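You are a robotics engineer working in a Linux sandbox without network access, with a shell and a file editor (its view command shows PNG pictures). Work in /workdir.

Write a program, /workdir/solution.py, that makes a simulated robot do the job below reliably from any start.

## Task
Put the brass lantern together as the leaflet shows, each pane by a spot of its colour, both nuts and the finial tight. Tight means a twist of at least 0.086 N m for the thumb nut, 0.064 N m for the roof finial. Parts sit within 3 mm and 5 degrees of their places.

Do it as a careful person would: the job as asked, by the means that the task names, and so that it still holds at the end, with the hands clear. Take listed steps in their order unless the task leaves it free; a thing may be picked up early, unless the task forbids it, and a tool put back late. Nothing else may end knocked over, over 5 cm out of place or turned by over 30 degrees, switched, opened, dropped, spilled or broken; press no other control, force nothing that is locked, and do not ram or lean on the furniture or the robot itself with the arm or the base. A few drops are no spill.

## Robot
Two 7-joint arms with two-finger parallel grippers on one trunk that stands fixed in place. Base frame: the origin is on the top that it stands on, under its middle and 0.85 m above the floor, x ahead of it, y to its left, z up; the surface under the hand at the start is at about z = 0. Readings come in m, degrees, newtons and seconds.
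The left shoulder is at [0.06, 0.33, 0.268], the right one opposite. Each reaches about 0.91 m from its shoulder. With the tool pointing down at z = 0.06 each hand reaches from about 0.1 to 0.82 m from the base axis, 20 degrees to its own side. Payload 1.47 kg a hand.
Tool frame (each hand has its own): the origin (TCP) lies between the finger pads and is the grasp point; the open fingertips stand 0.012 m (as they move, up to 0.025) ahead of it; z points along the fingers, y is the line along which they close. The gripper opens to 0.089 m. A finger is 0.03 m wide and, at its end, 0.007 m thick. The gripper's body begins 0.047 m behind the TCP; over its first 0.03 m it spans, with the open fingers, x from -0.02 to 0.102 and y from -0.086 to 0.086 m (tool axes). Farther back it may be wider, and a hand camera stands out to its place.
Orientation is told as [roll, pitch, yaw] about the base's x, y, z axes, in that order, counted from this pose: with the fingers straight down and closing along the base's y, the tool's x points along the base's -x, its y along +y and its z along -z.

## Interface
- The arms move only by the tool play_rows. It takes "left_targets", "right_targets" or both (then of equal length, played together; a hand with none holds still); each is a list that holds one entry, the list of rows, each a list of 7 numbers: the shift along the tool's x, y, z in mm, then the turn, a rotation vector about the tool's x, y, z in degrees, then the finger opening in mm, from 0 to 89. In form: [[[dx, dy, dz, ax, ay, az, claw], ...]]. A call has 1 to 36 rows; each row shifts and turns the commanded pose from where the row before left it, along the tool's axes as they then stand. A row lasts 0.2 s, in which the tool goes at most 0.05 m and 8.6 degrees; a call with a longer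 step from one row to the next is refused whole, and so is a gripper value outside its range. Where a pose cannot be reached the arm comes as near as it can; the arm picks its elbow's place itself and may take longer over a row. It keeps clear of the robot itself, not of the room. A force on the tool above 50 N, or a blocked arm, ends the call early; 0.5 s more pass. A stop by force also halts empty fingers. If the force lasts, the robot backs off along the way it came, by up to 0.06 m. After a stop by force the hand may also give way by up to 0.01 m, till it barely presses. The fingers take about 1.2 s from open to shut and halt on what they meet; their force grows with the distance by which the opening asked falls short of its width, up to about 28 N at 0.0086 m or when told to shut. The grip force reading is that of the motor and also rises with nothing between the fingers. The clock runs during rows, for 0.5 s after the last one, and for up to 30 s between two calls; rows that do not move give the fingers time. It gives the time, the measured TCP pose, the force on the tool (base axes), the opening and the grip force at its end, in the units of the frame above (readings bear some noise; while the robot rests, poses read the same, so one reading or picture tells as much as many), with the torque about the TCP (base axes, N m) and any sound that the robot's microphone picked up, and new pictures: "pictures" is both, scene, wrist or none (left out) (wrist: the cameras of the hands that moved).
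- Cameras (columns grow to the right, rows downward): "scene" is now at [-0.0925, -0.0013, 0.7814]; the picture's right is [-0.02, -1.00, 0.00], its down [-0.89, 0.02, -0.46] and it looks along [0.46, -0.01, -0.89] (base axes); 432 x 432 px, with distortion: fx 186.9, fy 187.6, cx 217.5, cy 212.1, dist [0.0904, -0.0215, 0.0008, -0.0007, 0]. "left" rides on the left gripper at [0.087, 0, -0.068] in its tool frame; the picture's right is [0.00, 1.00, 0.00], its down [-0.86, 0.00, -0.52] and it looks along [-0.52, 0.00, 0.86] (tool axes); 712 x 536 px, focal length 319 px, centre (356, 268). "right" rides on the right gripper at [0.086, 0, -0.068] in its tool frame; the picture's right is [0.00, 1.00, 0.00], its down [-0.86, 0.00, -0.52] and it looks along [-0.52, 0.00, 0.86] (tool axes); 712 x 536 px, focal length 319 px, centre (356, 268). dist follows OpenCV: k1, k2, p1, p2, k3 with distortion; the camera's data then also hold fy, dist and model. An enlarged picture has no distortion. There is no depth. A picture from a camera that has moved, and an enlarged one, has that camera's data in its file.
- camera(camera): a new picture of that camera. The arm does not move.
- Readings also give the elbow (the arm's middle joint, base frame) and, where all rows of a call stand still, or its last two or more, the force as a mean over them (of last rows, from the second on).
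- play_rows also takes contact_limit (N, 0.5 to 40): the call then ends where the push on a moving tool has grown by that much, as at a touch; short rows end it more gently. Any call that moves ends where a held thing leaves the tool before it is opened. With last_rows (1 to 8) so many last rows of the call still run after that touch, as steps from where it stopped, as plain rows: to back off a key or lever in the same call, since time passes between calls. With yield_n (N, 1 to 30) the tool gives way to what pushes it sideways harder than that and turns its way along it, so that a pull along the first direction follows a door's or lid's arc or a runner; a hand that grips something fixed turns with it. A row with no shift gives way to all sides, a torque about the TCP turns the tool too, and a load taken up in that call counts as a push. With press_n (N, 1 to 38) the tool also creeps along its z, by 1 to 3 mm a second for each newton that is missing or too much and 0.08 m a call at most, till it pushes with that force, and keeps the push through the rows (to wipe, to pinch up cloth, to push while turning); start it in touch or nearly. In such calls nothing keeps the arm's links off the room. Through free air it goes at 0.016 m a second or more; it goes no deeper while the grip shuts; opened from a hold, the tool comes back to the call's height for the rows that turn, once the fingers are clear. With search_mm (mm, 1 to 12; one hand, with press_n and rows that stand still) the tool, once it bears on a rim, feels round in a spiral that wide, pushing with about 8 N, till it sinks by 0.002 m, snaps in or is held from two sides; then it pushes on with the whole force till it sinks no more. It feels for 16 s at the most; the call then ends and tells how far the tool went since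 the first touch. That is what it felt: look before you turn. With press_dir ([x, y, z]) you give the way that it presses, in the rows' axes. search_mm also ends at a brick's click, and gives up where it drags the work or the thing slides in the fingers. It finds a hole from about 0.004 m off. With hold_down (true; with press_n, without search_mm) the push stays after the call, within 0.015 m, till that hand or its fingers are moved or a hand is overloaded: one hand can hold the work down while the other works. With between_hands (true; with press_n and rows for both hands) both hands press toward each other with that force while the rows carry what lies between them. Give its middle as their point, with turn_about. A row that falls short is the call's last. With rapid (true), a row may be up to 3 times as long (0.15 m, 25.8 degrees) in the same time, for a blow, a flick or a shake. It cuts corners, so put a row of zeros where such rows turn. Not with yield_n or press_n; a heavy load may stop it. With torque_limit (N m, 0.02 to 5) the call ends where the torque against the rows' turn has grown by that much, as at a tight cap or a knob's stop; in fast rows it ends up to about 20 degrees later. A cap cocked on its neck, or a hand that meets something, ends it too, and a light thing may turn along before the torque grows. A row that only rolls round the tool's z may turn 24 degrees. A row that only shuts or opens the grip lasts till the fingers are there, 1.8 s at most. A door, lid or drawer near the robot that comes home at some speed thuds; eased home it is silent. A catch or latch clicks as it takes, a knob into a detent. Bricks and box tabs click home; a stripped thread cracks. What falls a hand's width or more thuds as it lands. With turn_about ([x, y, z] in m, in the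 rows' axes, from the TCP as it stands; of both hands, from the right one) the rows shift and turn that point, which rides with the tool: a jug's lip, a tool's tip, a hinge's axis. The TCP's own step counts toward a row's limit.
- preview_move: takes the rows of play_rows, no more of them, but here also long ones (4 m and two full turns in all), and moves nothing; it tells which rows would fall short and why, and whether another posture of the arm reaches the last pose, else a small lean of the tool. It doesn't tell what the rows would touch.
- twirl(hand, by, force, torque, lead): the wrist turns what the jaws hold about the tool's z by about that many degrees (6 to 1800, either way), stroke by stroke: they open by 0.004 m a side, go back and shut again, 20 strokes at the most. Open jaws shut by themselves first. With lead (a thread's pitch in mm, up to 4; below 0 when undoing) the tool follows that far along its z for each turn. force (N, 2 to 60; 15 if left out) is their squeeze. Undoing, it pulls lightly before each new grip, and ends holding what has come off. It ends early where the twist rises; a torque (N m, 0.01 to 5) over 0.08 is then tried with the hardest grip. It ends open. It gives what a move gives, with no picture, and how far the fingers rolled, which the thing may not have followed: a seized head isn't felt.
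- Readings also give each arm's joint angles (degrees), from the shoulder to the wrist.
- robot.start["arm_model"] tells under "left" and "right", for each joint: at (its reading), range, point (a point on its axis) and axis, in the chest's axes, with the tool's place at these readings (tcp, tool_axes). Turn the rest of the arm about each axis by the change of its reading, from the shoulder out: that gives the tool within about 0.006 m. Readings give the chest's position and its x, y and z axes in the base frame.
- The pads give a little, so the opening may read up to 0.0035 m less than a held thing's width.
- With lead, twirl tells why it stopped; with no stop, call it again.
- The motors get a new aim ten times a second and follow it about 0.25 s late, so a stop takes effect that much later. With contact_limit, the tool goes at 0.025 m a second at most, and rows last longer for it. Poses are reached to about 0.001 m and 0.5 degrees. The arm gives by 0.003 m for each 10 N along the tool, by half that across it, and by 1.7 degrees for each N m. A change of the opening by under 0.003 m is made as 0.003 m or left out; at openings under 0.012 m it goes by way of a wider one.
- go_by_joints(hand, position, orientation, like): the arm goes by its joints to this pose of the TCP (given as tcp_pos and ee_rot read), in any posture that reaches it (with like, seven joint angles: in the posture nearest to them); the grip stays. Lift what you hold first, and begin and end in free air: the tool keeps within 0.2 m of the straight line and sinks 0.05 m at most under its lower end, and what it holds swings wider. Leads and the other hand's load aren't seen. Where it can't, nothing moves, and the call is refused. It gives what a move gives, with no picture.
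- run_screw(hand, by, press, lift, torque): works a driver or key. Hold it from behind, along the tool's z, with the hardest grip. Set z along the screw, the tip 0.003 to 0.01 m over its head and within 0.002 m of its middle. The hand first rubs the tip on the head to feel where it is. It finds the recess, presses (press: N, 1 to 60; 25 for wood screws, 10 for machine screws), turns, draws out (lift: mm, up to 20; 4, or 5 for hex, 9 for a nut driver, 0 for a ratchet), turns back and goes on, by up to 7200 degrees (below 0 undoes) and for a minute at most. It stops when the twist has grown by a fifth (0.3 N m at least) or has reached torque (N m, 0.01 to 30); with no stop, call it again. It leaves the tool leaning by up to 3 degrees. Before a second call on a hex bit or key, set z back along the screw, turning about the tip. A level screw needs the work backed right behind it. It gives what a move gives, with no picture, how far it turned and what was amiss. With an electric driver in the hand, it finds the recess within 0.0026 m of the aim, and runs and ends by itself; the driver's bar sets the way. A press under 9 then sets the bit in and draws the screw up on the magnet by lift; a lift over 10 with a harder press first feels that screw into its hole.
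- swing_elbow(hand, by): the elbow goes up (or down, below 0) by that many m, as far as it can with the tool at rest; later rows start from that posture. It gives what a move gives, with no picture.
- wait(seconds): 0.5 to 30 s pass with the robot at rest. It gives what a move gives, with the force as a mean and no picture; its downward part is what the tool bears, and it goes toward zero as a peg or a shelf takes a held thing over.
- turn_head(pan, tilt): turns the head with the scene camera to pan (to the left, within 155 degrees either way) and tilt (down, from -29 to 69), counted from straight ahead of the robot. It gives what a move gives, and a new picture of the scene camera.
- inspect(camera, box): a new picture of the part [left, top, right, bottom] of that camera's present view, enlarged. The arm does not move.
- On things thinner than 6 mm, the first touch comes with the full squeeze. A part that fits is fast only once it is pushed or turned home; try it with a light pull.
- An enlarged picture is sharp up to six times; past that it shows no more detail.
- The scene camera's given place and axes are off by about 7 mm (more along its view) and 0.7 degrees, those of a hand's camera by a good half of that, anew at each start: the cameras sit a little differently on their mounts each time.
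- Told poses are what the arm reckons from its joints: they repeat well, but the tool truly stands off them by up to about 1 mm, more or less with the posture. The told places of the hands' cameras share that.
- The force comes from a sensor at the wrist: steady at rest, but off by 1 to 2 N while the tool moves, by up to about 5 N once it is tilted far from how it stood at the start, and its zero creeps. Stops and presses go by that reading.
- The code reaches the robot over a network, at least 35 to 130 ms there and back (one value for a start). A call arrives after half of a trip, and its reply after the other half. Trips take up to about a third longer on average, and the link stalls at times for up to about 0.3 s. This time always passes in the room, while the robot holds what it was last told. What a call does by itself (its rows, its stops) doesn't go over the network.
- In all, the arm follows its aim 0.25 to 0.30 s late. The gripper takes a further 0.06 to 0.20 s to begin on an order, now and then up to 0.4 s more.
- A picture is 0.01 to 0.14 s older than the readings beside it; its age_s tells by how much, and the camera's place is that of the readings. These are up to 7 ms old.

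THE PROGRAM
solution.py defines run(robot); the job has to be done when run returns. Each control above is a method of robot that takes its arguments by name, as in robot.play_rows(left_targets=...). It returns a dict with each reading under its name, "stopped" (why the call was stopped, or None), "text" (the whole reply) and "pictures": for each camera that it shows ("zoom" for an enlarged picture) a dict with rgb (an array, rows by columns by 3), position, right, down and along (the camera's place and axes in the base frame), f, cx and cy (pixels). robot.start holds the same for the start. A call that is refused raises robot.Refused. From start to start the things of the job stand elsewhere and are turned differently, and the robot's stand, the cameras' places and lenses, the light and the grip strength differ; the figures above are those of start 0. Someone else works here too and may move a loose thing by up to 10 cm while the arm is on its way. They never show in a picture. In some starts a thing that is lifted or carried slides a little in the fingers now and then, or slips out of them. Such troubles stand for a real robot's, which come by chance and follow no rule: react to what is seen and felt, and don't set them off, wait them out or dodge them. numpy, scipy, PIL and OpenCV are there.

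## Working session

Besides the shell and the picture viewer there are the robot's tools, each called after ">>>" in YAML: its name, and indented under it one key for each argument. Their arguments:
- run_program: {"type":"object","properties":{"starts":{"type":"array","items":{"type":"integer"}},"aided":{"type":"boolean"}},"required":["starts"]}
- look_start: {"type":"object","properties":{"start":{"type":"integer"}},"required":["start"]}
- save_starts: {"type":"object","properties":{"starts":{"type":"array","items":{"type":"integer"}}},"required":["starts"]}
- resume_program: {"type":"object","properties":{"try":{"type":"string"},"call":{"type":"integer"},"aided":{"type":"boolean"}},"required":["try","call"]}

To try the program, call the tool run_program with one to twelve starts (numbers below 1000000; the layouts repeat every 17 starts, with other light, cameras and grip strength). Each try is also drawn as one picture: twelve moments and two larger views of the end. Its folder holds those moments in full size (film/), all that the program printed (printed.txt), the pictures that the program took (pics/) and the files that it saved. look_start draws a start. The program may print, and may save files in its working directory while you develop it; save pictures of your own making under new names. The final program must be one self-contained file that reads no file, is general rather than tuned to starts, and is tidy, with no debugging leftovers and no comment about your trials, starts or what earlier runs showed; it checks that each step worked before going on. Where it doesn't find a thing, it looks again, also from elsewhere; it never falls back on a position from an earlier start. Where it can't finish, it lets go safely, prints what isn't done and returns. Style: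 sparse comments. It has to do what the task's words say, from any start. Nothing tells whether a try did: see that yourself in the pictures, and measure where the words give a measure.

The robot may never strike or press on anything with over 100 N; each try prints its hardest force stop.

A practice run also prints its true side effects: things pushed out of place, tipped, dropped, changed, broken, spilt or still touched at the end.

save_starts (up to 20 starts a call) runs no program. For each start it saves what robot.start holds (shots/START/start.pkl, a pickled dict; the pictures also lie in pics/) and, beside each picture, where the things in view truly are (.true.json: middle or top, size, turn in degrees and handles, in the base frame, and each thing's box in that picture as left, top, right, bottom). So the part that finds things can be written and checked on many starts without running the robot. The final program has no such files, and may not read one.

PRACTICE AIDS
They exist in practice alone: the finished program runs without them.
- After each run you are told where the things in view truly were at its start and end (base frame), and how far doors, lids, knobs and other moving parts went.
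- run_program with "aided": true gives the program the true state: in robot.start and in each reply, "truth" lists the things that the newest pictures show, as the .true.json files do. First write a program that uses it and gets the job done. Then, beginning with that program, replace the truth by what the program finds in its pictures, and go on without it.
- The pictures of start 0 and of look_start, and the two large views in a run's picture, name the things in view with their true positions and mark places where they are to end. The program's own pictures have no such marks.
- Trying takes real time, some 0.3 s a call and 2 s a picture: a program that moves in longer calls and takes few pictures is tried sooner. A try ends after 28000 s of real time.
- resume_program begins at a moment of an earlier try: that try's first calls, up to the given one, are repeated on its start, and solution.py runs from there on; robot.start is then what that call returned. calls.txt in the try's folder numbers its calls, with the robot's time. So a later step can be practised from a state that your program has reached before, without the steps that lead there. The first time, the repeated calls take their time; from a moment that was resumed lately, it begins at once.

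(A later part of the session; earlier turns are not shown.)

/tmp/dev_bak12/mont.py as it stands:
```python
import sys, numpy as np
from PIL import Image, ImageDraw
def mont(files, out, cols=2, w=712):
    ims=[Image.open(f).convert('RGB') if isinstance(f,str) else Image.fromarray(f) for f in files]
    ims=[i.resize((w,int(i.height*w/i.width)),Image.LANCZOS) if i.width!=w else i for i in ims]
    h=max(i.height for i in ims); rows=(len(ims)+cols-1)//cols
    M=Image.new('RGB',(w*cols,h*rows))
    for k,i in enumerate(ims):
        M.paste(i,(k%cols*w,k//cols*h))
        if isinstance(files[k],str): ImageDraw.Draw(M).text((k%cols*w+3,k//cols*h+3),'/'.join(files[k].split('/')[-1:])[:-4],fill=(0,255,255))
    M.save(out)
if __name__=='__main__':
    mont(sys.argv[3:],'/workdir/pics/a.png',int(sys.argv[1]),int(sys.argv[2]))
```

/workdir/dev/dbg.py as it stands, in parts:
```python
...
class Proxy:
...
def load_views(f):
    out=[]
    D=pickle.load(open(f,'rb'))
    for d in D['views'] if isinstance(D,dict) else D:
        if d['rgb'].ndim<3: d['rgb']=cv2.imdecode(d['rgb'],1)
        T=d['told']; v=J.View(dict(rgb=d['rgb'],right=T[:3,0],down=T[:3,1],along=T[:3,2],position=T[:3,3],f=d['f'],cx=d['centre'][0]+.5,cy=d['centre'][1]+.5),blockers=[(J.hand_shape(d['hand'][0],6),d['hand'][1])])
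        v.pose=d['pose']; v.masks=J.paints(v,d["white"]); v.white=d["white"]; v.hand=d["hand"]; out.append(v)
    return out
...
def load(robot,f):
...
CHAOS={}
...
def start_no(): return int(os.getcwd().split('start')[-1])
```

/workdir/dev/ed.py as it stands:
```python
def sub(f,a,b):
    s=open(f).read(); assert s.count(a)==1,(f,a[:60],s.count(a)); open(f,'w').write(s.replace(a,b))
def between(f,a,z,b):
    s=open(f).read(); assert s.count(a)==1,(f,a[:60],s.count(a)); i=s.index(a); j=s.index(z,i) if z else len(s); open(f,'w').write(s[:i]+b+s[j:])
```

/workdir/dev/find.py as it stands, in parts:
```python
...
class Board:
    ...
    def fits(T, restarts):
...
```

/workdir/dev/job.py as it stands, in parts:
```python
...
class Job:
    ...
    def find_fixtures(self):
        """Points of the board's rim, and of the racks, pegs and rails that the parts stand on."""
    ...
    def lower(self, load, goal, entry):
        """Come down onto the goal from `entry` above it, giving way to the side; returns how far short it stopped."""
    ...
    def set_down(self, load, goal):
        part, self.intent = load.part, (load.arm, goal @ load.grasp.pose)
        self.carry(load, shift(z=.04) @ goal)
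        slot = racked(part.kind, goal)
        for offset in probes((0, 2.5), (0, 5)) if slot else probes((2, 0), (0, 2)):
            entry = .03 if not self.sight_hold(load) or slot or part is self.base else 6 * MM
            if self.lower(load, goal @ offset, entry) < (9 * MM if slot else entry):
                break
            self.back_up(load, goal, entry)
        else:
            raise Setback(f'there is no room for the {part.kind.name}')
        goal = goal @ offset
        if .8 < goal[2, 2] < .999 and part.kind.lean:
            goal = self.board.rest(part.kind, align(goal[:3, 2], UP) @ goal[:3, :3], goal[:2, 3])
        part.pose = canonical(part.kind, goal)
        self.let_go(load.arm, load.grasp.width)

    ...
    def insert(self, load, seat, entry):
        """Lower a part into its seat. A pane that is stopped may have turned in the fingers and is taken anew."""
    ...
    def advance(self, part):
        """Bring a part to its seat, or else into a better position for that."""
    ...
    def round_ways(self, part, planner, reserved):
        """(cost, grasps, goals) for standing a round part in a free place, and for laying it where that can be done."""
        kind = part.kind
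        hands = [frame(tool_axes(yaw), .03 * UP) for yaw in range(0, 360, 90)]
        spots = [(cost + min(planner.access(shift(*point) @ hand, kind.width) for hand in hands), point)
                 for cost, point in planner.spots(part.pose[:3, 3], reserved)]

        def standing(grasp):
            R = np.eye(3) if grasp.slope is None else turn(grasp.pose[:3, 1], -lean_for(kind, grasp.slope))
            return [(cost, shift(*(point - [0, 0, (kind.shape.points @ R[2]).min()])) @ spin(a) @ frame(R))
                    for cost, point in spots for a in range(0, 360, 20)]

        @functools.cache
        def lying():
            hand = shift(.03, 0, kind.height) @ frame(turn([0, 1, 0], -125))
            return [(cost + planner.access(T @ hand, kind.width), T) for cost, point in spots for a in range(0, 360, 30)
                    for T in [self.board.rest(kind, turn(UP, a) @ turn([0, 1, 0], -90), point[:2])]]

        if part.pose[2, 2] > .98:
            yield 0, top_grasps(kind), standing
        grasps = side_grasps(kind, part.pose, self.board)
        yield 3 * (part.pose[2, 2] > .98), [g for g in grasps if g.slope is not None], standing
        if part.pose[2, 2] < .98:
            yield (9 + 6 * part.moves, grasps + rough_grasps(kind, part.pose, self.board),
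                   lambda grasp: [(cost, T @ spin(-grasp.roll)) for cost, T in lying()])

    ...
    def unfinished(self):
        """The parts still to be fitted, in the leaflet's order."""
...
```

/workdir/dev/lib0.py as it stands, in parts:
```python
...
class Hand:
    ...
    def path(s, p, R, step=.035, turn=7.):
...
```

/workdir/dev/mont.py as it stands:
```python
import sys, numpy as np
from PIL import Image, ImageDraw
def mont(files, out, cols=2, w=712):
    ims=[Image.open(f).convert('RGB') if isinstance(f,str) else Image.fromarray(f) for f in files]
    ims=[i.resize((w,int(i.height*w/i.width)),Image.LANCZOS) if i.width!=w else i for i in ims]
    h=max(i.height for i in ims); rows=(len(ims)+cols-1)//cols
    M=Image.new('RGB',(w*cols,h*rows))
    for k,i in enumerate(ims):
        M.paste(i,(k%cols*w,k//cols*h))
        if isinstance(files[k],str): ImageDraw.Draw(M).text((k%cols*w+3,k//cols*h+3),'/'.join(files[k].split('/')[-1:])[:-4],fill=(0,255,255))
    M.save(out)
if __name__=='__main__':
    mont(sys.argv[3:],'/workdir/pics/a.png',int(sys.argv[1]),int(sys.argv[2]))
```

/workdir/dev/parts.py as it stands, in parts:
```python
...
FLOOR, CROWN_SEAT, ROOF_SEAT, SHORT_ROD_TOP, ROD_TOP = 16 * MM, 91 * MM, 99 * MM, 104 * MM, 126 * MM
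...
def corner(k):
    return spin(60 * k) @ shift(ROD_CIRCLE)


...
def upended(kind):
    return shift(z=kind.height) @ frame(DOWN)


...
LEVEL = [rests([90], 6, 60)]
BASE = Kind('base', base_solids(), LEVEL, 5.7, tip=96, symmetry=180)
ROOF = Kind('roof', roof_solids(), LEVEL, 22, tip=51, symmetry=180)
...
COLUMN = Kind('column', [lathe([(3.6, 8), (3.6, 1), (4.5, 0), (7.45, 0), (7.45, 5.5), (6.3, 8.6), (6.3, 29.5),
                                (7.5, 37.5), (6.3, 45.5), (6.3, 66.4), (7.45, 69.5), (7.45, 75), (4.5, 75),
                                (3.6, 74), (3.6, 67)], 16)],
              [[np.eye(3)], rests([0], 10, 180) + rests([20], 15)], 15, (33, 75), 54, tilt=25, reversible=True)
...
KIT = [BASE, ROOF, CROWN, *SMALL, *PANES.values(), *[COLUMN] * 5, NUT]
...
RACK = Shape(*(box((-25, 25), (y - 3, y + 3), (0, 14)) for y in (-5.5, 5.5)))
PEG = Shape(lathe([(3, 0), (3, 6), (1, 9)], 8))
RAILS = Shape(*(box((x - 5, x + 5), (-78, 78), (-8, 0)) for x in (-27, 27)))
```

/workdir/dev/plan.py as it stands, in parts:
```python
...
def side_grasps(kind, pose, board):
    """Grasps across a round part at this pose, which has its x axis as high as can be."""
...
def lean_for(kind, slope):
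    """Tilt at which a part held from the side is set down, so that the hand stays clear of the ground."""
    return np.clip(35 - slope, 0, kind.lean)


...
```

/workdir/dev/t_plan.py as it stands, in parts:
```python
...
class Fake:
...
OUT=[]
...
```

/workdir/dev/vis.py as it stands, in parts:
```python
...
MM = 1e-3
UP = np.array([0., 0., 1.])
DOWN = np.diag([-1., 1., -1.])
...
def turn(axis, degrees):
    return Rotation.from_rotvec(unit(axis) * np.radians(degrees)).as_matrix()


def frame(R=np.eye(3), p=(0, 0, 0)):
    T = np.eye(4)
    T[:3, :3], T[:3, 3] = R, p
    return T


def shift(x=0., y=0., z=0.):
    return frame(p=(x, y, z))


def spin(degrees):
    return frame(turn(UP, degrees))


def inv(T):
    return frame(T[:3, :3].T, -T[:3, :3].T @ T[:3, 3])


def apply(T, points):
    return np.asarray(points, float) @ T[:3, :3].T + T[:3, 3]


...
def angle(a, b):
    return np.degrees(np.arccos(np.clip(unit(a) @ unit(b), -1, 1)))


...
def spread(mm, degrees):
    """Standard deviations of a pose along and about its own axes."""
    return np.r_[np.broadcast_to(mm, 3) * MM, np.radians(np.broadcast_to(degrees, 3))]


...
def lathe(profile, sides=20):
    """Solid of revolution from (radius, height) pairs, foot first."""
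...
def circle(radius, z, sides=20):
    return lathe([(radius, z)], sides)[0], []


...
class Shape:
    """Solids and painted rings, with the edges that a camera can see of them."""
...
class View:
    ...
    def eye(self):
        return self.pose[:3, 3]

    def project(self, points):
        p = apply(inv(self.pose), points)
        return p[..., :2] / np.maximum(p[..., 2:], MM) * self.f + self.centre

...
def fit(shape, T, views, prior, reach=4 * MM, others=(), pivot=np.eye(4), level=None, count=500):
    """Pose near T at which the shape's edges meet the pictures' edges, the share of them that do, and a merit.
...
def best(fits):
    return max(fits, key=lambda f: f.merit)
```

View /workdir/pics/a.png

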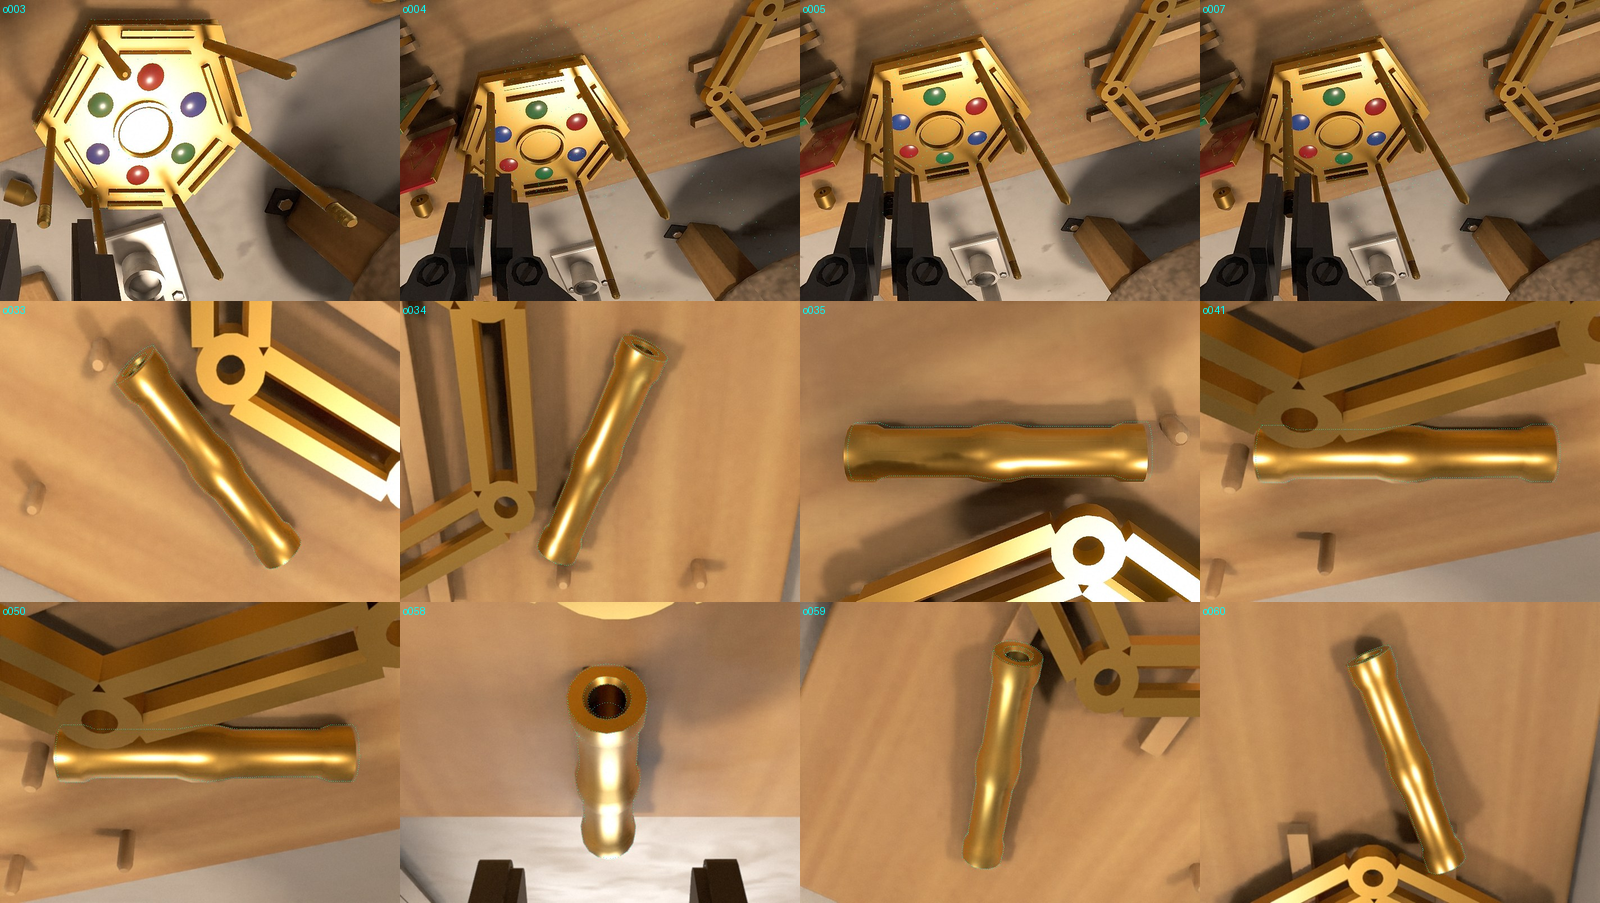

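```bash
cd /workdir/dev; cat t_mc.py; cat > t_peg.py <<'E'
from dbg import *
from job import *
R='/workdir/runs/057_start130/'
S=pickle.load(open(R+'state0060.pkl','rb')) if os.path.exists(R+'state0060.pkl') else pickle.load(open(sorted(__import__('glob').glob(R+'state*.pkl'))[0],'rb'))
cols=[p['pose'] for p,k in zip(S['parts'],KIT) if k is COLUMN]
ims=[]
for n in (33,34,35,41,50,59):
    v=load_views(R+'o%03d.pkl'%n)[0]; im=v.rgb.copy()
    for T in cols:
        for h in range(0,31,5):
            x,y=v.project(apply(T,np.array([[0,0,h*MM]])))[0]
            cv2.circle(im,(int(x),int(y)),2,(0,255,255) if h%10==0 else (255,0,0),-1)
    cv2.imwrite('/tmp/p%d.png'%n,im[...,::-1])
E
python t_peg.py; python mont.py 3 560 /tmp/p{33,34,35,41,50,59}.png
```

```text
"""t_mc.py SEED N: random hemmed-in places for round parts; offline plan"""
import sys; seed,N=map(int,sys.argv[1:3]); ONLY=[int(x) for x in sys.argv[3:]]; sys.argv=sys.argv[:1]
from t_plan import *
J.PATIENCE=1; J.print=lambda *a:None
def case(i):
    rng=np.random.default_rng(i); L=rng.integers(17)
    job=load(Fake(),'states/state%04d.pkl'%L); job.parts=[p for p in job.parts if p.pose is not None]
    for p in job.parts: p.turned=0
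    kind=[NUT,NUT,FINIAL,FINIAL,CUP,CANDLE,COLUMN,COLUMN][rng.integers(8)]
    if job.base_unsteady():
        job.base.pose=frame(align(job.base.pose[:3,2],UP)@job.base.pose[:3,:3],apply(job.board.pose,(0,0,BOARD_TOP)))
        job.parts=[p for p in job.parts if p is job.base or p.kind in(NUT,FINIAL) or not near(p.pose,job.base.pose,.11)]
        job.parts=[p for p in job.parts if p is job.base or not near(p.pose,job.base.pose,.1)]
    mine=[p for p in job.parts if p.kind is kind]
    if not mine: return None
    part=mine[rng.integers(len(mine))]
    for step in STEPS:
        for p in job.parts:
            if p.kind in step and p is not part and job.seats(p.kind): p.seat=job.seats(p.kind)[0][0]; p.pose=job.base.pose@p.seat; p.tight=True
        if kind in step: break
    tree=cKDTree(job.obstacles(part)); c0=apply(part.pose,kind.middle)
    def place(xy,R):
        T=job.board.rest(kind,R,xy); T[:2,3]+=xy-apply(T,kind.middle)[:2]; cl=apply(T,kind.shape.cloud); ins=job.board.inside(cl); m=job.board.inside(apply(T,kind.middle))
        ok=tree.query(cl)[0].min()>1.5*MM and (m>.008 or ins.max()<-.0005) and job.board.pose[0,3]-.2<cl[:,0].min() and cl[:,0].max()<job.board.pose[0,3]+.165
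        ok=ok and all(np.linalg.norm(cl[:,:2]-a.shoulder[:2],axis=1).min()>.075 for a in job.arms) and np.linalg.norm(xy-job.base.pose[:2,3])>.08
        ok=ok and not(cl[:,0].max()>job.board.pose[0,3]+.13 and cl[:,1].max()>job.board.pose[1,3]+.08) and abs(xy[1]-job.board.pose[1,3])<.46
        return T if ok else None
    for _ in range(200):
        xy=c0[:2]+bearing(rng.uniform(0,360))[:2]*.1*np.sqrt(rng.uniform()); yaw=rng.uniform(0,360); R=turn(UP,yaw)@turn([0,1,0],-90)
        if (T:=place(xy,R)) is not None: break
    else: return None
    roll=rng.uniform()<.7
    for _ in range(40*roll):
        xy=xy+bearing(yaw+90)[:2]*.002
        if (P:=place(xy,R)) is None: break
        T=P
    part.pose=canonical(kind,T); part.rank=-5
    return job,part,L
if __name__=='__main__':
  for i in ONLY or range(seed,seed+N):
    if not (c:=case(i)): continue
    job,part,L=c; OUT.clear(); t=time.process_time(); m=apply(part.pose,part.kind.middle); ax=heading(part.pose[:3,2])
    try:
        for _ in range(7):
            if part.seat is None and not (part.moves and not OUT[-1].startswith('DRAG')): job.advance(part)
    except Setback as e: OUT.append('FAIL')
    print(i,'L%d'%L,part.kind.name,(m*1e3).round(),'ax%.0f'%ax,'in%.0f'%(job.board.inside(m)*1e3),'%.0fs'%(time.process_time()-t),' '.join(OUT),'NOTDONE'*('FAIL' in OUT),flush=True)
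```

View /workdir/pics/a.png

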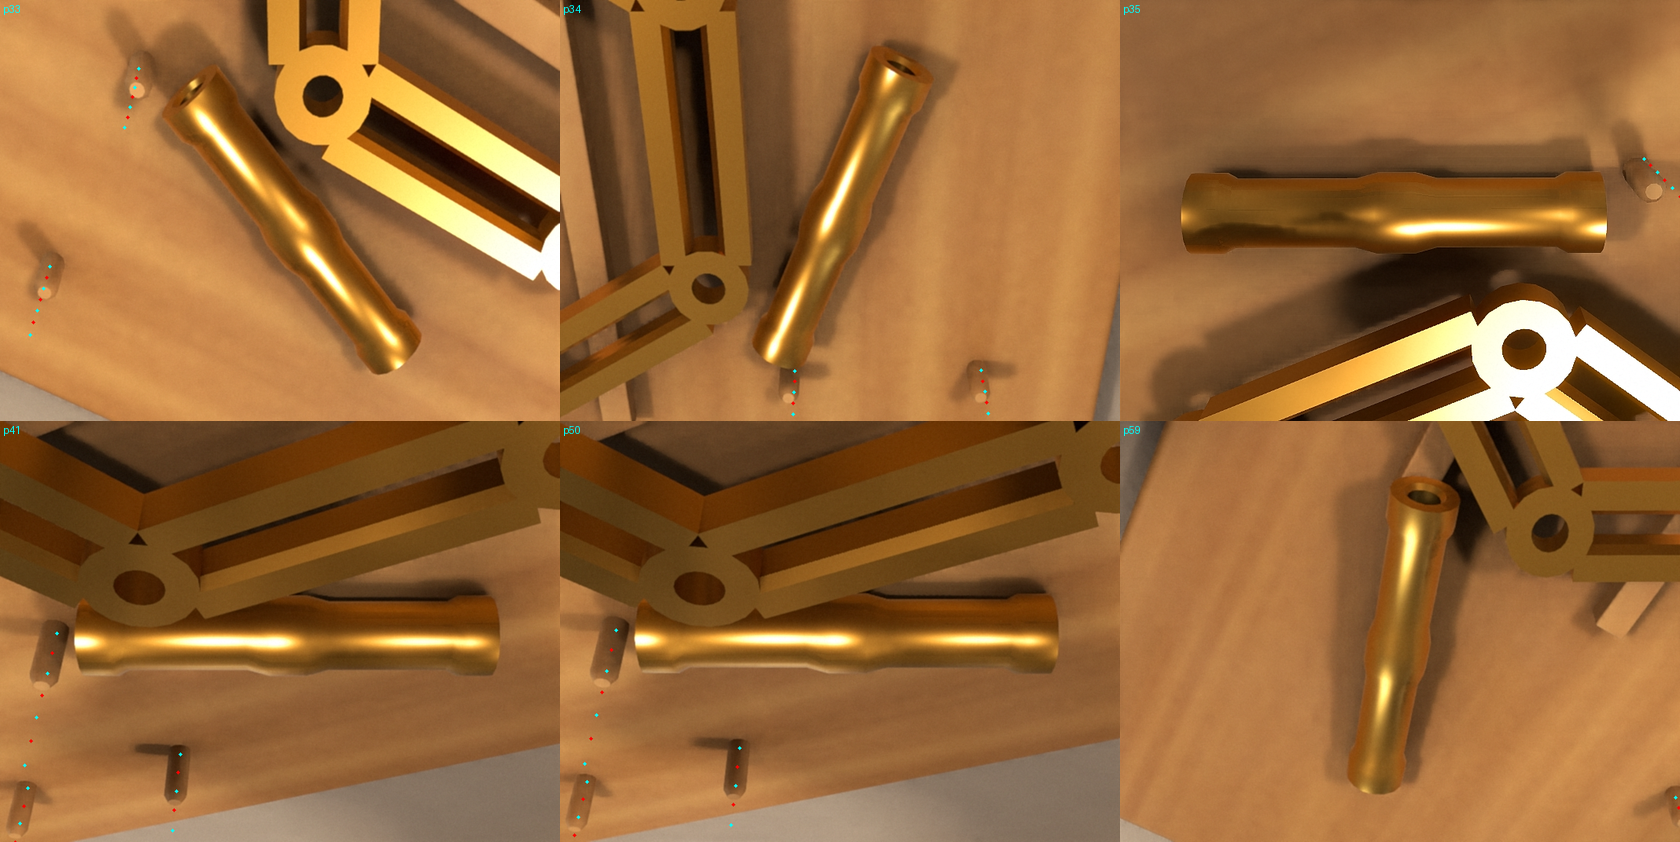

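```bash
cd /workdir; for s in 129 132; do echo == $s; grep -v "^S[0-9]" runs/057_start$s/log.txt | awk -F'[/ ]' '($1>=60 && $1<=215)' | grep -v "cup\|candle\|column" | cut -c1-200 | head -42; done; grep -h "hold base" runs/05[4-7]_start*/log.txt | cut -c1-100 | awk '$(NF-2)<.5' | head -30; grep -h "hold base" runs/05[4-7]_start*/log.txt | wc -l
```

```text
== 129
61/107 calib left [-0.6 -1.7 1.0 0.0 -0.3 -0.2] [0.2344 0.0053 0.0123] [0.64 0.64 0.64 0.67] 0.6776 
61/107 search [('finial', ([0.211, -0.28, 0.026], 90, -74)) ('nut', ([0.438, -0.128, 0.012], 87, -45)) ('nut', ([0.371, 0.012, 0.024], 86, 96))] 
61/107 board [0.2940 0.0150] [0.1195 0.3670] [blue red green blue red green] 
63/133 sight nut [0.3707 0.0116 0.0230] d [-0.0000 -0.0004 -0.0005] tilt 86.78 0.6902 0.9508 #1
65/138 sight nut [0.3708 0.0118 0.0228] d [0.0001 0.0002 -0.0003] tilt 86.87 0.6709 0.9363 #2
65/138 plan move nut left 15 [-0.0180 0.2048 -0.9786] [0.3745 0.3380 0.0155] [0.0594 0.3368 0.9397] 16.26 
69/179 sight nut [0.3706 0.0118 0.0228] d [-0.0001 -0.0000 0.0000] tilt 86.96 0.6635 0.6892 #3
72/185 grip nut 0.0205 [-0.2 -0.5 -0.8 -0.0 0.1 -0.2] 
78/199 hold nut [-0.5 0.5 0.9 -0.7 -0.5 -1.1] 0.5809 0.0205 #4
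80/203 lowered [-0.0213 0.7131 -0.1520] 0.05219 [0.0000 -0.4000 0.8000] 
82/206 plan base left [0.2940 0.0053 0.0120] 
88/215 fitted base [-0.1711 0.1045 0.1412] 0.6704 0 #5
91/220 grip base 0.006 [-0.1 -0.9 0.3 0.2 0.1 -0.0] 
94/224 hold base [0.9 0.1 9.2 -1.3 -0.8 -1.1] 0.3703 0.0069 #6
96/228 lowered [0.9 0.1 -35.1] 35.1 [0.2 -0.2 1.1] 
97/229   stop play_rows stopped in row 3 (left hand): the held thing left the tool; the commanded pose is now the measured one 
97 setback: the part slipped out of the fingers 
119/264 lantern moved [0.3272 -0.0184 0.0132] 18.84 
119/264 search [] 
135/300 lantern base [0.3265 -0.0177 0.0130] d [-0.6 0.7 -0.2 -0.0 0.0 -0.0] 0.6399 #9
137/304 lowered [-0.8930 -0.4804 0.6006] -0.5917 [0.1 0.1 1.0] 
154/342 lantern base [0.3259 -0.0178 0.0127] d [-0.6 -0.0 -0.3 0.0 -0.0 -0.0] 0.5783 #12
156/346 lowered [-0.7819 -0.3956 0.8516] -0.7056 [0.0000 -0.1000 0.9000] 
175/386 lantern base [0.3260 -0.0180 0.0125] d [0.1 -0.2 -0.2 -0.0 0.0 0.1] 0.6524 #15
177/394 lowered [-1.8 -0.2 -11.2] 11.37 [-0.5000 -0.2000 0.1000] 
184/402 lantern base [0.3262 -0.0180 0.0126] d [0.2 -0.0 0.1 0.0 0.0 0.0] 0.6558 #17
186/409 lowered [-3.5 0.1 -21.8] 22.1 [-1.1 -0.3 0.0] 
188/412 lowered [-0.3504 -0.0788 -0.5515] 0.603 [-0.6000 0.2000 0.6000] 
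208/454 lantern base [0.3265 -0.0176 0.0126] d [0.3 0.4 -0.0 0.0 0.0 -0.0] 0.6511 #20
210/463 lowered [-0.2698 0.1313 -0.0339] 0.1079 [-0.3 1.0 0.8] 
== 132
61/132 fitted base [-0.3802 0.0917 0.0771] 0.6736 0 #1
64/137 grip base 0.0059 [0.2 -0.8 0.3 0.2 -0.0 -0.3] 
67/141 hold base [1.9 0.3 -0.8 -0.2 -1.2 5.6] 0.1546 0.0067 #2
69/144 lowered [0.6 1.2 -35.9] 35.85 [5.6 -1.3 -7.0] 
71/146 lowered [0.2 -0.1 -35.2] 35.15 [5.7 -1.3 -7.0] 
73/148 lowered [0.9 1.3 -35.1] 35.05 [3.4 -0.7 -4.3] 
75/150 lowered [0.2 0.7 -33.5] 33.45 [5.5 -1.3 -7.0] 
77/151 lowered [0.4 1.5 -33.6] 33.55 [3.2 -0.6 -4.3] 
80/154 hold base [-1.0 0.2 13.8 -0.9 -0.0 8.1] 0.1214 0.0067 #3
82/157 lowered [-0.5 0.3 -36.5] 36.45 [3.0 -0.8 -3.2] 
84/159 lowered [-0.3 1.2 -36.5] 36.45 [2.3 -0.2 -2.8] 
86/161 lowered [-0.1 0.3 -36.7] 36.65 [3.6 -0.8 -4.6] 
88/163 lowered [-0.2 0.9 -36.9] 36.85 [3.0 -0.6 -3.0] 
90/164 lowered [-0.4 0.8 -37.9] 37.85 [2.5 -0.5 -3.2] 
93/166 hold base [-0.4 0.3 14.1 -0.6 -0.2 7.6] 0.1114 0.0064 #4
95/170 lowered [0.1 0.0 -35.7] 35.65 [3.8 -2.9 -5.5] 
97/172 lowered [-0.4 -0.5 -36.6] 36.55 [3.4 -2.4 -5.1] 
99/174 lowered [-0.4 -0.0 -36.2] 36.15 [4.2 -2.7 -6.3] 
101/176 lowered [-0.0 0.5 -35.9] 35.85 [3.4 -2.2 -5.5] 
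103/178 lowered [0.6 -0.1 -37.0] 36.95 [4.0 -2.8 -5.2] 
106/180 hold base [0.1 -0.0 14.1 -0.9 1.1 6.7] 0.1155 0.0059 #5
108/183 lowered [-0.4 0.6 -35.7] 35.65 [3.8 -1.3 -4.0] 
110/185 lowered [-0.6 0.5 -36.4] 36.35 [3.7 -1.3 -4.2] 
112/186 lowered [-0.6 -0.3 -37.6] 37.55 [3.8 -1.8 -4.5] 
114/188 lowered [-0.7 0.7 -37.2] 37.15 [4.1 -1.5 -4.0] 
116/190 lowered [-0.3 -0.1 -37.6] 37.55 [4.7 -1.6 -4.8] 
119/192 hold base [-0.6 0.5 13.8 -0.3 0.7 6.8] 0.1053 0.0059 #6
121/196 lowered [-0.5 -1.0 -30.7] 30.65 [2.1 -0.7 -2.9] 
123/198 lowered [-0.4 -0.0 -30.5] 30.45 [2.6 -1.0 -3.2] 
125/200 lowered [-0.4 0.2 -29.5] 29.45 [3.9 -1.0 -4.2] 
127/202 lowered [-0.5 -0.1 -31.0] 30.95 [2.4 -0.7 -3.6] 
129/204 lowered [-0.4 0.5 -30.9] 30.85 [3.1 -0.9 -3.5] 
132/206 hold base [-0.5 -0.2 15.7 -0.1 0.2 6.5] 0.1099 0.0056 #7
134/209 lowered [0.1 -0.7 -34.6] 34.55 [3.2 -0.8 -3.5] 
136/211 lowered [0.3 -0.2 -34.6] 34.55 [2.4 -0.1 -2.6] 
138/213 lowered [0.1 -0.8 -34.7] 34.65 [3.3 -1.0 -3.8] 
140/215 lowered [0.1 -0.7 -34.8] 34.75 [3.4 -0.8 -4.0] 
142/217 lowered [-0.0 -0.8 -34.7] 34.65 [3.1 -0.8 -3.4] 
144 setback: there is no room for the base 
146/221 hold base [0.0 0.4 15.2 -0.7 -0.4 7.1] 0.1418 0.0056 #8
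148/224 lowered [0.8 1.2 -36.6] 36.62 [6.6 -0.7 -7.2] 
150/226 lowered [-0.1 0.7 -36.9] 36.92 [6.8 -0.8 -7.1] 
94/224 hold base [0.9 0.1 9.2 -1.3 -0.8 -1.1] 0.3703 0.0069 #6
108/230 hold base [0.1 0.0 4.7 0.7 0.0 7.9] 0.06963 0.0056 #4
121/242 hold base [0.1 0.0 5.6 -0.1 0.2 -6.8] 0.07693 0.0056 #5
134/254 hold base [1.2 0.1 4.4 0.5 -0.5 -7.2] 0.07012 0.0059 #6
147/267 hold base [-0.6 -0.4 -1.1 -0.0 -0.8 -8.5] 0.08268 0.0056 #7
67/141 hold base [1.9 0.3 -0.8 -0.2 -1.2 5.6] 0.1546 0.0067 #2
80/154 hold base [-1.0 0.2 13.8 -0.9 -0.0 8.1] 0.1214 0.0067 #3
93/166 hold base [-0.4 0.3 14.1 -0.6 -0.2 7.6] 0.1114 0.0064 #4
106/180 hold base [0.1 -0.0 14.1 -0.9 1.1 6.7] 0.1155 0.0059 #5
119/192 hold base [-0.6 0.5 13.8 -0.3 0.7 6.8] 0.1053 0.0059 #6
132/206 hold base [-0.5 -0.2 15.7 -0.1 0.2 6.5] 0.1099 0.0056 #7
146/221 hold base [0.0 0.4 15.2 -0.7 -0.4 7.1] 0.1418 0.0056 #8
28
```

```bash
cd /workdir/dev; cat > t_base.py <<'E'
from dbg import *
from job import *
for R,n in (('130',4),('130',5),('132',2),('132',3),('132',7),('129',6)):
    f='/workdir/runs/057_start%s/o%03d.pkl'%(R,n); v=load_views(f)[0]; T=pickle.load(open(f,'rb'))['T']; H=v.hand[1]
    pads=shift(z=.015); fits=[]
    rng=np.random.default_rng(0)
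    for by in (0,10,20):
      for a in (-20,0,20):
        for t in (-14,-7,0,7,14):
          for u in (0,):
            step=frame(turn([0,0,1],a)@turn([1,0,0],t)@turn([0,1,0],u),np.array([0,0,by*MM]))
            start=H@pads@step@inv(H@pads)@T
            fits.append(fit(BASE.shape,start,[v],spread((3,2,6),(6,6,10)),8*MM,pivot=inv(start)@H@pads))
    b=best(fits); b=fit(BASE.shape,b.pose,[v],spread(3,3),3*MM); P=b.pose
    tops=[apply(inv(H)@P@corner(k),np.array([0,0,ROD_TOP])) for k in (0,3)]; top=min(tops,key=np.linalg.norm)
    print(R,n,'share %.2f'%b.share,'tilt %.1f'%angle(P[:3,2],UP),'axis in hand',(inv(H)@P)[:3,2].round(2),'rod top in hand',(top/MM).round(1),'low z',(apply(P,BASE.shape.points)[:,2].min()/MM).round(1),'centre in hand',(apply(inv(H),P[:3,3])/MM).round(),'hand z',H[2,3].round(4),flush=True)
E
time python t_base.py
```

```text
Traceback (most recent call last):
  File "/workdir/dev/t_base.py", line 16, in <module>
    print(R,n,'share %.2f'%b.share,'tilt %.1f'%angle(P[:3,2],UP),'axis in hand',(inv(H)@P)[:3,2].round(2),'rod top in hand',(top/MM).round(1),'low z',(apply(P,BASE.shape.points)[:,2].min()/MM).round(1),'centre in hand',(apply(inv(H),P[:3,3])/MM).round(),'hand z',H[2,3].round(4),flush=True)
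    ~~~~~^^^^^^^^^^^^^^^^^^^^^^^^^^^^^^^^^^^^^^^^^^^^^^^^^^^^^^^^^^^^^^^^^^^^^^^^^^^^^^^^^^^^^^^^^^^^^^^^^^^^^^^^^^^^^^^^^^^^^^^^^^^^^^^^^^^^^^^^^^^^^^^^^^^^^^^^^^^^^^^^^^^^^^^^^^^^^^^^^^^^^^^^^^^^^^^^^^^^^^^^^^^^^^^^^^^^^^^^^^^^^^^^^^^^^^^^^^^^^^^^^^^^^^^^^^^^^^^^^^^^^^^^^^^^^^^^^^^^^^^^^
TypeError: <lambda>() got an unexpected keyword argument 'flush'

real	0m2.272s
user	0m2.050s
sys	0m0.159s
```

```bash
cd /workdir/dev; sed -i 's/^    print(/    builtins.print(/' t_base.py; time python t_base.py
```

```text
130 4 share 0.19 tilt 10.8 axis in hand [-0.06  0.18 -0.98] rod top in hand [-0.2  2.7  8.9] low z 13.2 centre in hand [-28.  35. 145.] hand z 0.1727
130 5 share 0.07 tilt 13.4 axis in hand [-0.13 -0.2  -0.97] rod top in hand [-1.9 -2.4 12.9] low z 43.5 centre in hand [ 42.  81. 120.] hand z 0.1824
132 2 share 0.69 tilt 9.2 axis in hand [-0.02 -0.15 -0.99] rod top in hand [-1.5  0.3 13.3] low z 12.1 centre in hand [ 10. -45. 148.] hand z 0.1726
132 3 share 0.69 tilt 13.1 axis in hand [ 0.09 -0.2  -0.97] rod top in hand [-0.7 -0.  15. ] low z 12.2 centre in hand [  3. -37. 152.] hand z 0.1826
132 7 share 0.69 tilt 10.7 axis in hand [ 0.06 -0.17 -0.98] rod top in hand [-1.4  0.9 18.9] low z 12.1 centre in hand [  7. -40. 155.] hand z 0.1821
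129 6 share 0.67 tilt 3.3 axis in hand [-0.   -0.06 -1.  ] rod top in hand [-0.5 -0.6 -4.6] low z 42.7 centre in hand [ -1. -59. 125.] hand z 0.1724
real	0m10.794s
user	0m10.669s
sys	0m0.110s
```

```bash
cd /workdir/dev; python - <<'E'
from ed import *
sub('parts.py','PEG = Shape(lathe([(3, 0), (3, 6), (1, 9)], 8))','PEG = Shape(lathe([(3, 0), (3, 12), (1.8, 14)], 8))')
sub('parts.py','LEVEL, 5.7, tip=96, symmetry=180)','LEVEL, 5.7, tip=86, symmetry=180)')
sub('job.py','''            R = np.eye(3) if grasp.slope is None else turn(grasp.pose[:3, 1], -lean_for(kind, grasp.slope))
''','''            R = np.eye(3) if grasp.slope is None else turn(grasp.pose[:3, 1], -lean_for(kind, grasp.slope))
            R = R @ DOWN if grasp.pose[2, 2] > 0 else R
''')
sub('job.py','''        grasps = side_grasps(kind, part.pose, self.board)
        yield 3''','''        grasps, flip = side_grasps(kind, part.pose, self.board), upended(kind) @ spin(180)
        if kind.reversible and part.pose[2, 2] < .98:
            grasps += [g._replace(pose=flip @ g.pose, roll=-g.roll)
                       for g in side_grasps(kind, part.pose @ flip, self.board)]
        yield 3''')
sub('job.py','''            if self.lower(load, goal @ offset, entry) < (9 * MM if slot else entry):
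                break
''','''            # A base that stops short has slipped and already leans on the board.
            if self.lower(load, goal @ offset, entry) < (9 * MM if slot else entry) or part is self.base:
                break
''')
E
cat t_plan.py; grep -n "^def spin" -A3 vis.py; grep -n "fixtures" mkstates.py t_mc.py
```

```text
from dbg import *
import job as J
from job import *
del print
class Fake:
    Refused=Exception; start=None
OUT=[]
def lg(*a,**k):
    if a[0]=='plan seat':
        if VERB or a[-1]>1 or a[-3]>9: OUT.append('%s:%s%s$%.0f'%(a[1],a[2][0],'/%.0f'%a[-1] if a[-1]>1 else '',a[-3]))
    elif a[0]=='plan move': OUT.append('MOVE(%s %s %s z%.2f->%.0f,%.0f %s $%.0f)'%(a[1],a[2][0],a[3],a[4][2],*a[5][:2]*1e3,'up' if abs(a[6][2])>.7 else 'lie',a[7]))
    elif a[0]=='plan base': OUT.append('BASE(%s %.0f,%.0f)'%(a[1][0],*a[2][:2]*1e3))
builtins.log=lg; VERB=0
LAST=[0]
def pick(self,arm,part,grasp,views=()): self.busy=arm; LAST[0]=grasp; return Load(arm,part,grasp)
def insert(self,load,seat,entry): p=load.part; p.seat=seat; p.pose=self.base.pose@seat; p.tight=True
def set_down(self,load,goal):
    part=load.part
    if .8 < goal[2, 2] < .999 and part.kind.lean: goal = self.board.rest(part.kind, align(goal[:3, 2], UP) @ goal[:3, :3], goal[:2, 3])
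    part.pose = canonical(part.kind, goal)
def drag(self,part,arm,T,step): part.pose=step@part.pose; OUT.append('DRAG(%s %s %s)'%(part.kind.name,arm.name,(step[:2,3]*1e3).round()))
Job.drag=drag; Job.pick=pick; Job.insert=Job.screw_on=insert; Job.set_down=set_down; Job.examine=lambda s,p:[]; Job.sight_lantern=Job.search=Job.overview=lambda *a:None
J.PATIENCE=4
for f in sys.argv[1:]:
    job=load(Fake(),'states/state%04d.pkl'%int(f) if f.isdigit() else f); OUT.clear(); t=time.process_time()
    job.parts=[p for p in job.parts if p.pose is not None]
    job.assemble(); print(f,'%.0fs'%(time.process_time()-t),' '.join(OUT),[p.kind.name for p in job.unfinished()] or '',flush=True)
40:def spin(degrees):
41-    return frame(turn(UP, degrees))
42-
43-
mkstates.py:13:    job.colours=job.spot_colours(V); job.fixtures=job.find_fixtures()
```

```bash
cd /workdir/dev; ls ../runs/057_start130/state*; cat > t_130.py <<'E'
import sys; sys.argv=sys.argv[:1]
from t_plan import *
import glob
R='/workdir/runs/057_start130/'
first=load(Fake(),sorted(glob.glob(R+'state*.pkl'))[0]); fx=first.find_fixtures()
for n in (437,747):
    job=load(Fake(),R+'state%04d.pkl'%n); job.fixtures=fx; part=job.unfinished()[0]; part.moves=0; OUT.clear(); t=time.process_time()
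    for _ in range(5):
        if part.seat is None: job.advance(part)
    print(n,'%.0fs'%(time.process_time()-t),' '.join(OUT))
E
python t_130.py
sed -i 's/^    for p in job.parts: p.turned=0/    job.fixtures=job.find_fixtures()\n    for p in job.parts: p.turned=0/; s/^    kind=\[NUT.*/&\n    if os.environ.get("K"): kind=globals()[os.environ["K"]]/' t_mc.py
(K=COLUMN timeout 500 python t_mc.py 1000 25 > /tmp/mc1.txt &  K=COLUMN timeout 500 python t_mc.py 2000 25 > /tmp/mc2.txt; wait); cut -c1-220 /tmp/mc1.txt /tmp/mc2.txt
```

```text
../runs/057_start130/state0071.pkl
../runs/057_start130/state0097.pkl
../runs/057_start130/state0179.pkl
../runs/057_start130/state0196.pkl
../runs/057_start130/state0215.pkl
../runs/057_start130/state0242.pkl
../runs/057_start130/state0274.pkl
../runs/057_start130/state0295.pkl
../runs/057_start130/state0324.pkl
../runs/057_start130/state0345.pkl
../runs/057_start130/state0366.pkl
../runs/057_start130/state0388.pkl
../runs/057_start130/state0437.pkl
../runs/057_start130/state0493.pkl
../runs/057_start130/state0535.pkl
../runs/057_start130/state0578.pkl
../runs/057_start130/state0620.pkl
../runs/057_start130/state0652.pkl
../runs/057_start130/state0674.pkl
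../runs/057_start130/state0713.pkl
../runs/057_start130/state0747.pkl
../runs/057_start130/state0782.pkl
437 9s MOVE(column l 35 z-0.82->223,121 up $10) column:l/10$3
747 7s MOVE(column l 35 z-0.74->333,341 up $8) column:l/10$3
1000 L3 column [247. 399.  20.] ax91 in32 9s MOVE(column l 35 z-0.80->333,389 up $16) 
1001 L15 column [287. 399.  20.] ax-153 in32 15s MOVE(column l 35 z-0.82->334,392 up $16) 
1002 L10 column [216. 285.  20.] ax-137 in41 5s MOVE(column l 35 z-0.82->335,338 up $13) 
1003 L5 column [274. 333.  20.] ax-102 in50 17s MOVE(column l None z-0.87->333,378 lie $19) 
1004 L12 column [227. 116.  20.] ax22 in56 4s MOVE(column l 35 z-0.82->202,37 up $8) 
1005 L7 column [234. 427.   8.] ax121 in-41 6s MOVE(column l 35 z-0.82->338,346 up $10) 
1006 L8 column [246. 301.  20.] ax108 in73 15s MOVE(column l None z-0.87->333,375 lie $19) 
1007 L0 column [230. 221.  20.] ax32 in60 8s MOVE(column l 35 z-0.82->200,129 up $12) 
1008 L6 column [277. 353.  20.] ax174 in31 20s MOVE(column l 35 z-0.82->335,339 up $16) 
1009 L12 column [327. 271.  20.] ax117 in9 14s MOVE(column l None z-0.97->183,5 lie $14) 
1010 L11 column [211. 269.  20.] ax23 in38 4s MOVE(column l 35 z-0.82->343,341 up $10) 
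1011 L4 column [259. 334.  20.] ax-143 in48 5s MOVE(column l 35 z-0.82->341,341 up $14) 
1012 L12 column [149. 196.   8.] ax77 in-23 8s MOVE(column l 35 z-0.82->332,237 up $17) 
1013 L2 column [249. 189.  20.] ax76 in76 13s MOVE(column r None z-1.00->181,102 lie $20) 
1014 L10 column [163. 262.   8.] ax93 in-11 13s MOVE(column l None z-0.87->172,207 lie $55) 
1015 L9 column [303. 300.  20.] ax70 in83 5s MOVE(column l 35 z-0.82->335,339 up $8) 
1016 L10 column [276. 281.  20.] ax13 in100 16s MOVE(column r None z-0.98->172,109 lie $20) 
1017 L16 column [273. 262.  20.] ax-155 in38 10s MOVE(column l 35 z-0.82->329,259 up $14) 
1018 L15 column [184. 300.  20.] ax36 in10 6s MOVE(column l 35 z-0.82->334,392 up $13) 
1019 L5 column [181. 219.  20.] ax-144 in8 8s MOVE(column l 35 z-0.82->213,121 up $12) 
1020 L14 column [208. 231.  20.] ax139 in33 15s MOVE(column l 35 z-0.82->335,239 up $17) 
1021 L2 column [318. 278.  20.] ax164 in95 12s MOVE(column l None z-0.97->344,378 lie $22) 
1022 L14 column [189. 114.  20.] ax5 in14 15s MOVE(column r None z-1.00->172,10 lie $12) 
1023 L4 column [224. 254.  20.] ax-45 in53 6s MOVE(column l 35 z-0.82->201,130 up $16) 
1024 L9 column [372. 357.  20.] ax112 in26 7s MOVE(column l 35 z-0.82->335,339 up $13) 
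2000 L4 column [175. 410.   8.] ax-32 in-28 13s MOVE(column l 35 z-0.82->341,341 up $26) 
2001 L0 column [284. 448.   8.] ax102 in-64 5s MOVE(column l 35 z-0.82->339,340 up $9) 
2002 L14 column [240. 203.  20.] ax-118 in65 4s MOVE(column l 35 z-0.82->335,239 up $9) 
2003 L13 column [201. 147.  20.] ax174 in28 10s MOVE(column r None z-0.97->184,28 lie $14) 
2004 L12 column [279. 218.  20.] ax17 in62 11s MOVE(column l None z-0.97->332,275 lie $14) 
2005 L5 column [149. 305.   8.] ax66 in-24 4s FAIL NOTDONE
2006 L2 column [339. 280.  20.] ax-10 in74 16s MOVE(column r None z-0.98->171,132 lie $23) 
2007 L6 column [219. 334.  20.] ax-75 in45 18s MOVE(column l 35 z-0.82->335,339 up $25) 
2008 L11 column [221. 282.  20.] ax157 in48 6s MOVE(column l 35 z-0.82->343,341 up $11) 
2009 L15 column [251. 318.  20.] ax-14 in77 12s MOVE(column l None z-0.87->334,429 lie $18) 
2010 L13 column [300. 276.  20.] ax120 in8 17s MOVE(column l None z-0.97->184,28 lie $15) 
2011 L12 column [241. 196.  20.] ax56 in69 4s MOVE(column l 35 z-0.82->332,237 up $10) 
2012 L14 column [223. 198.  20.] ax123 in49 7s MOVE(column l 35 z-0.82->205,29 up $14) 
2013 L8 column [252. 317.  20.] ax-44 in63 15s MOVE(column l None z-0.87->333,375 lie $20) 
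2014 L6 column [403. 348.  20.] ax96 in9 16s MOVE(column l 35 z-0.82->335,339 up $18) 
2015 L13 column [193. 120.  20.] ax-121 in20 15s MOVE(column r 35 z-0.82->333,240 up $13) 
2016 L3 column [350. 326.  20.] ax2 in62 14s MOVE(column l None z-1.00->333,426 lie $23) 
2017 L7 column [177. 176.  20.] ax-62 in9 16s MOVE(column r None z-0.97->166,117 lie $14) 
2018 L5 column [258. 231.  20.] ax62 in85 12s MOVE(column r None z-0.94->171,132 lie $22) 
2019 L5 column [151. 384.   8.] ax-108 in-22 6s MOVE(column l 35 z-0.82->333,341 up $17) 
2020 L0 column [224. 181.  20.] ax161 in54 12s MOVE(column r None z-0.97->168,110 lie $13) 
2021 L12 column [254. 210.  20.] ax-5 in70 10s MOVE(column r None z-0.97->183,5 lie $15) 
2022 L12 column [201. 230.  20.] ax-164 in30 4s MOVE(column l 35 z-0.82->332,237 up $10) 
2023 L8 column [223. 236.  20.] ax162 in50 5s MOVE(column l 35 z-0.82->203,128 up $10) 
2024 L4 column [233. 278.  20.] ax24 in63 6s MOVE(column l 35 z-0.82->341,341 up $13) 
```

```bash
cd /workdir/dev
cat > chaos.sh <<'E'
#!/bin/bash
cat > /workdir/solution.py <<EOT
import sys; sys.path.insert(0,'/workdir/dev')
from dbg import *
def run(robot):
    rng=np.random.default_rng(start_no()); J.PATIENCE=14
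    for name in rng.choice(['column','column','column','pane','pane','pane','nut','finial','candle','cup','roof','crown'],${1:-3},replace=False):
        todo=CHAOS.setdefault(name,[]); todo+=[0]*rng.integers(dict(column=4,pane=4,nut=3,finial=2).get(name,1))+[(rng.uniform(.03,.11),*rng.normal(size=2)*.006)]
    try: J.run(Proxy(robot))
    except Exception: print(traceback.format_exc()[-700:])
EOT
E
bash chaos.sh 3
```

```text
(no output)
```

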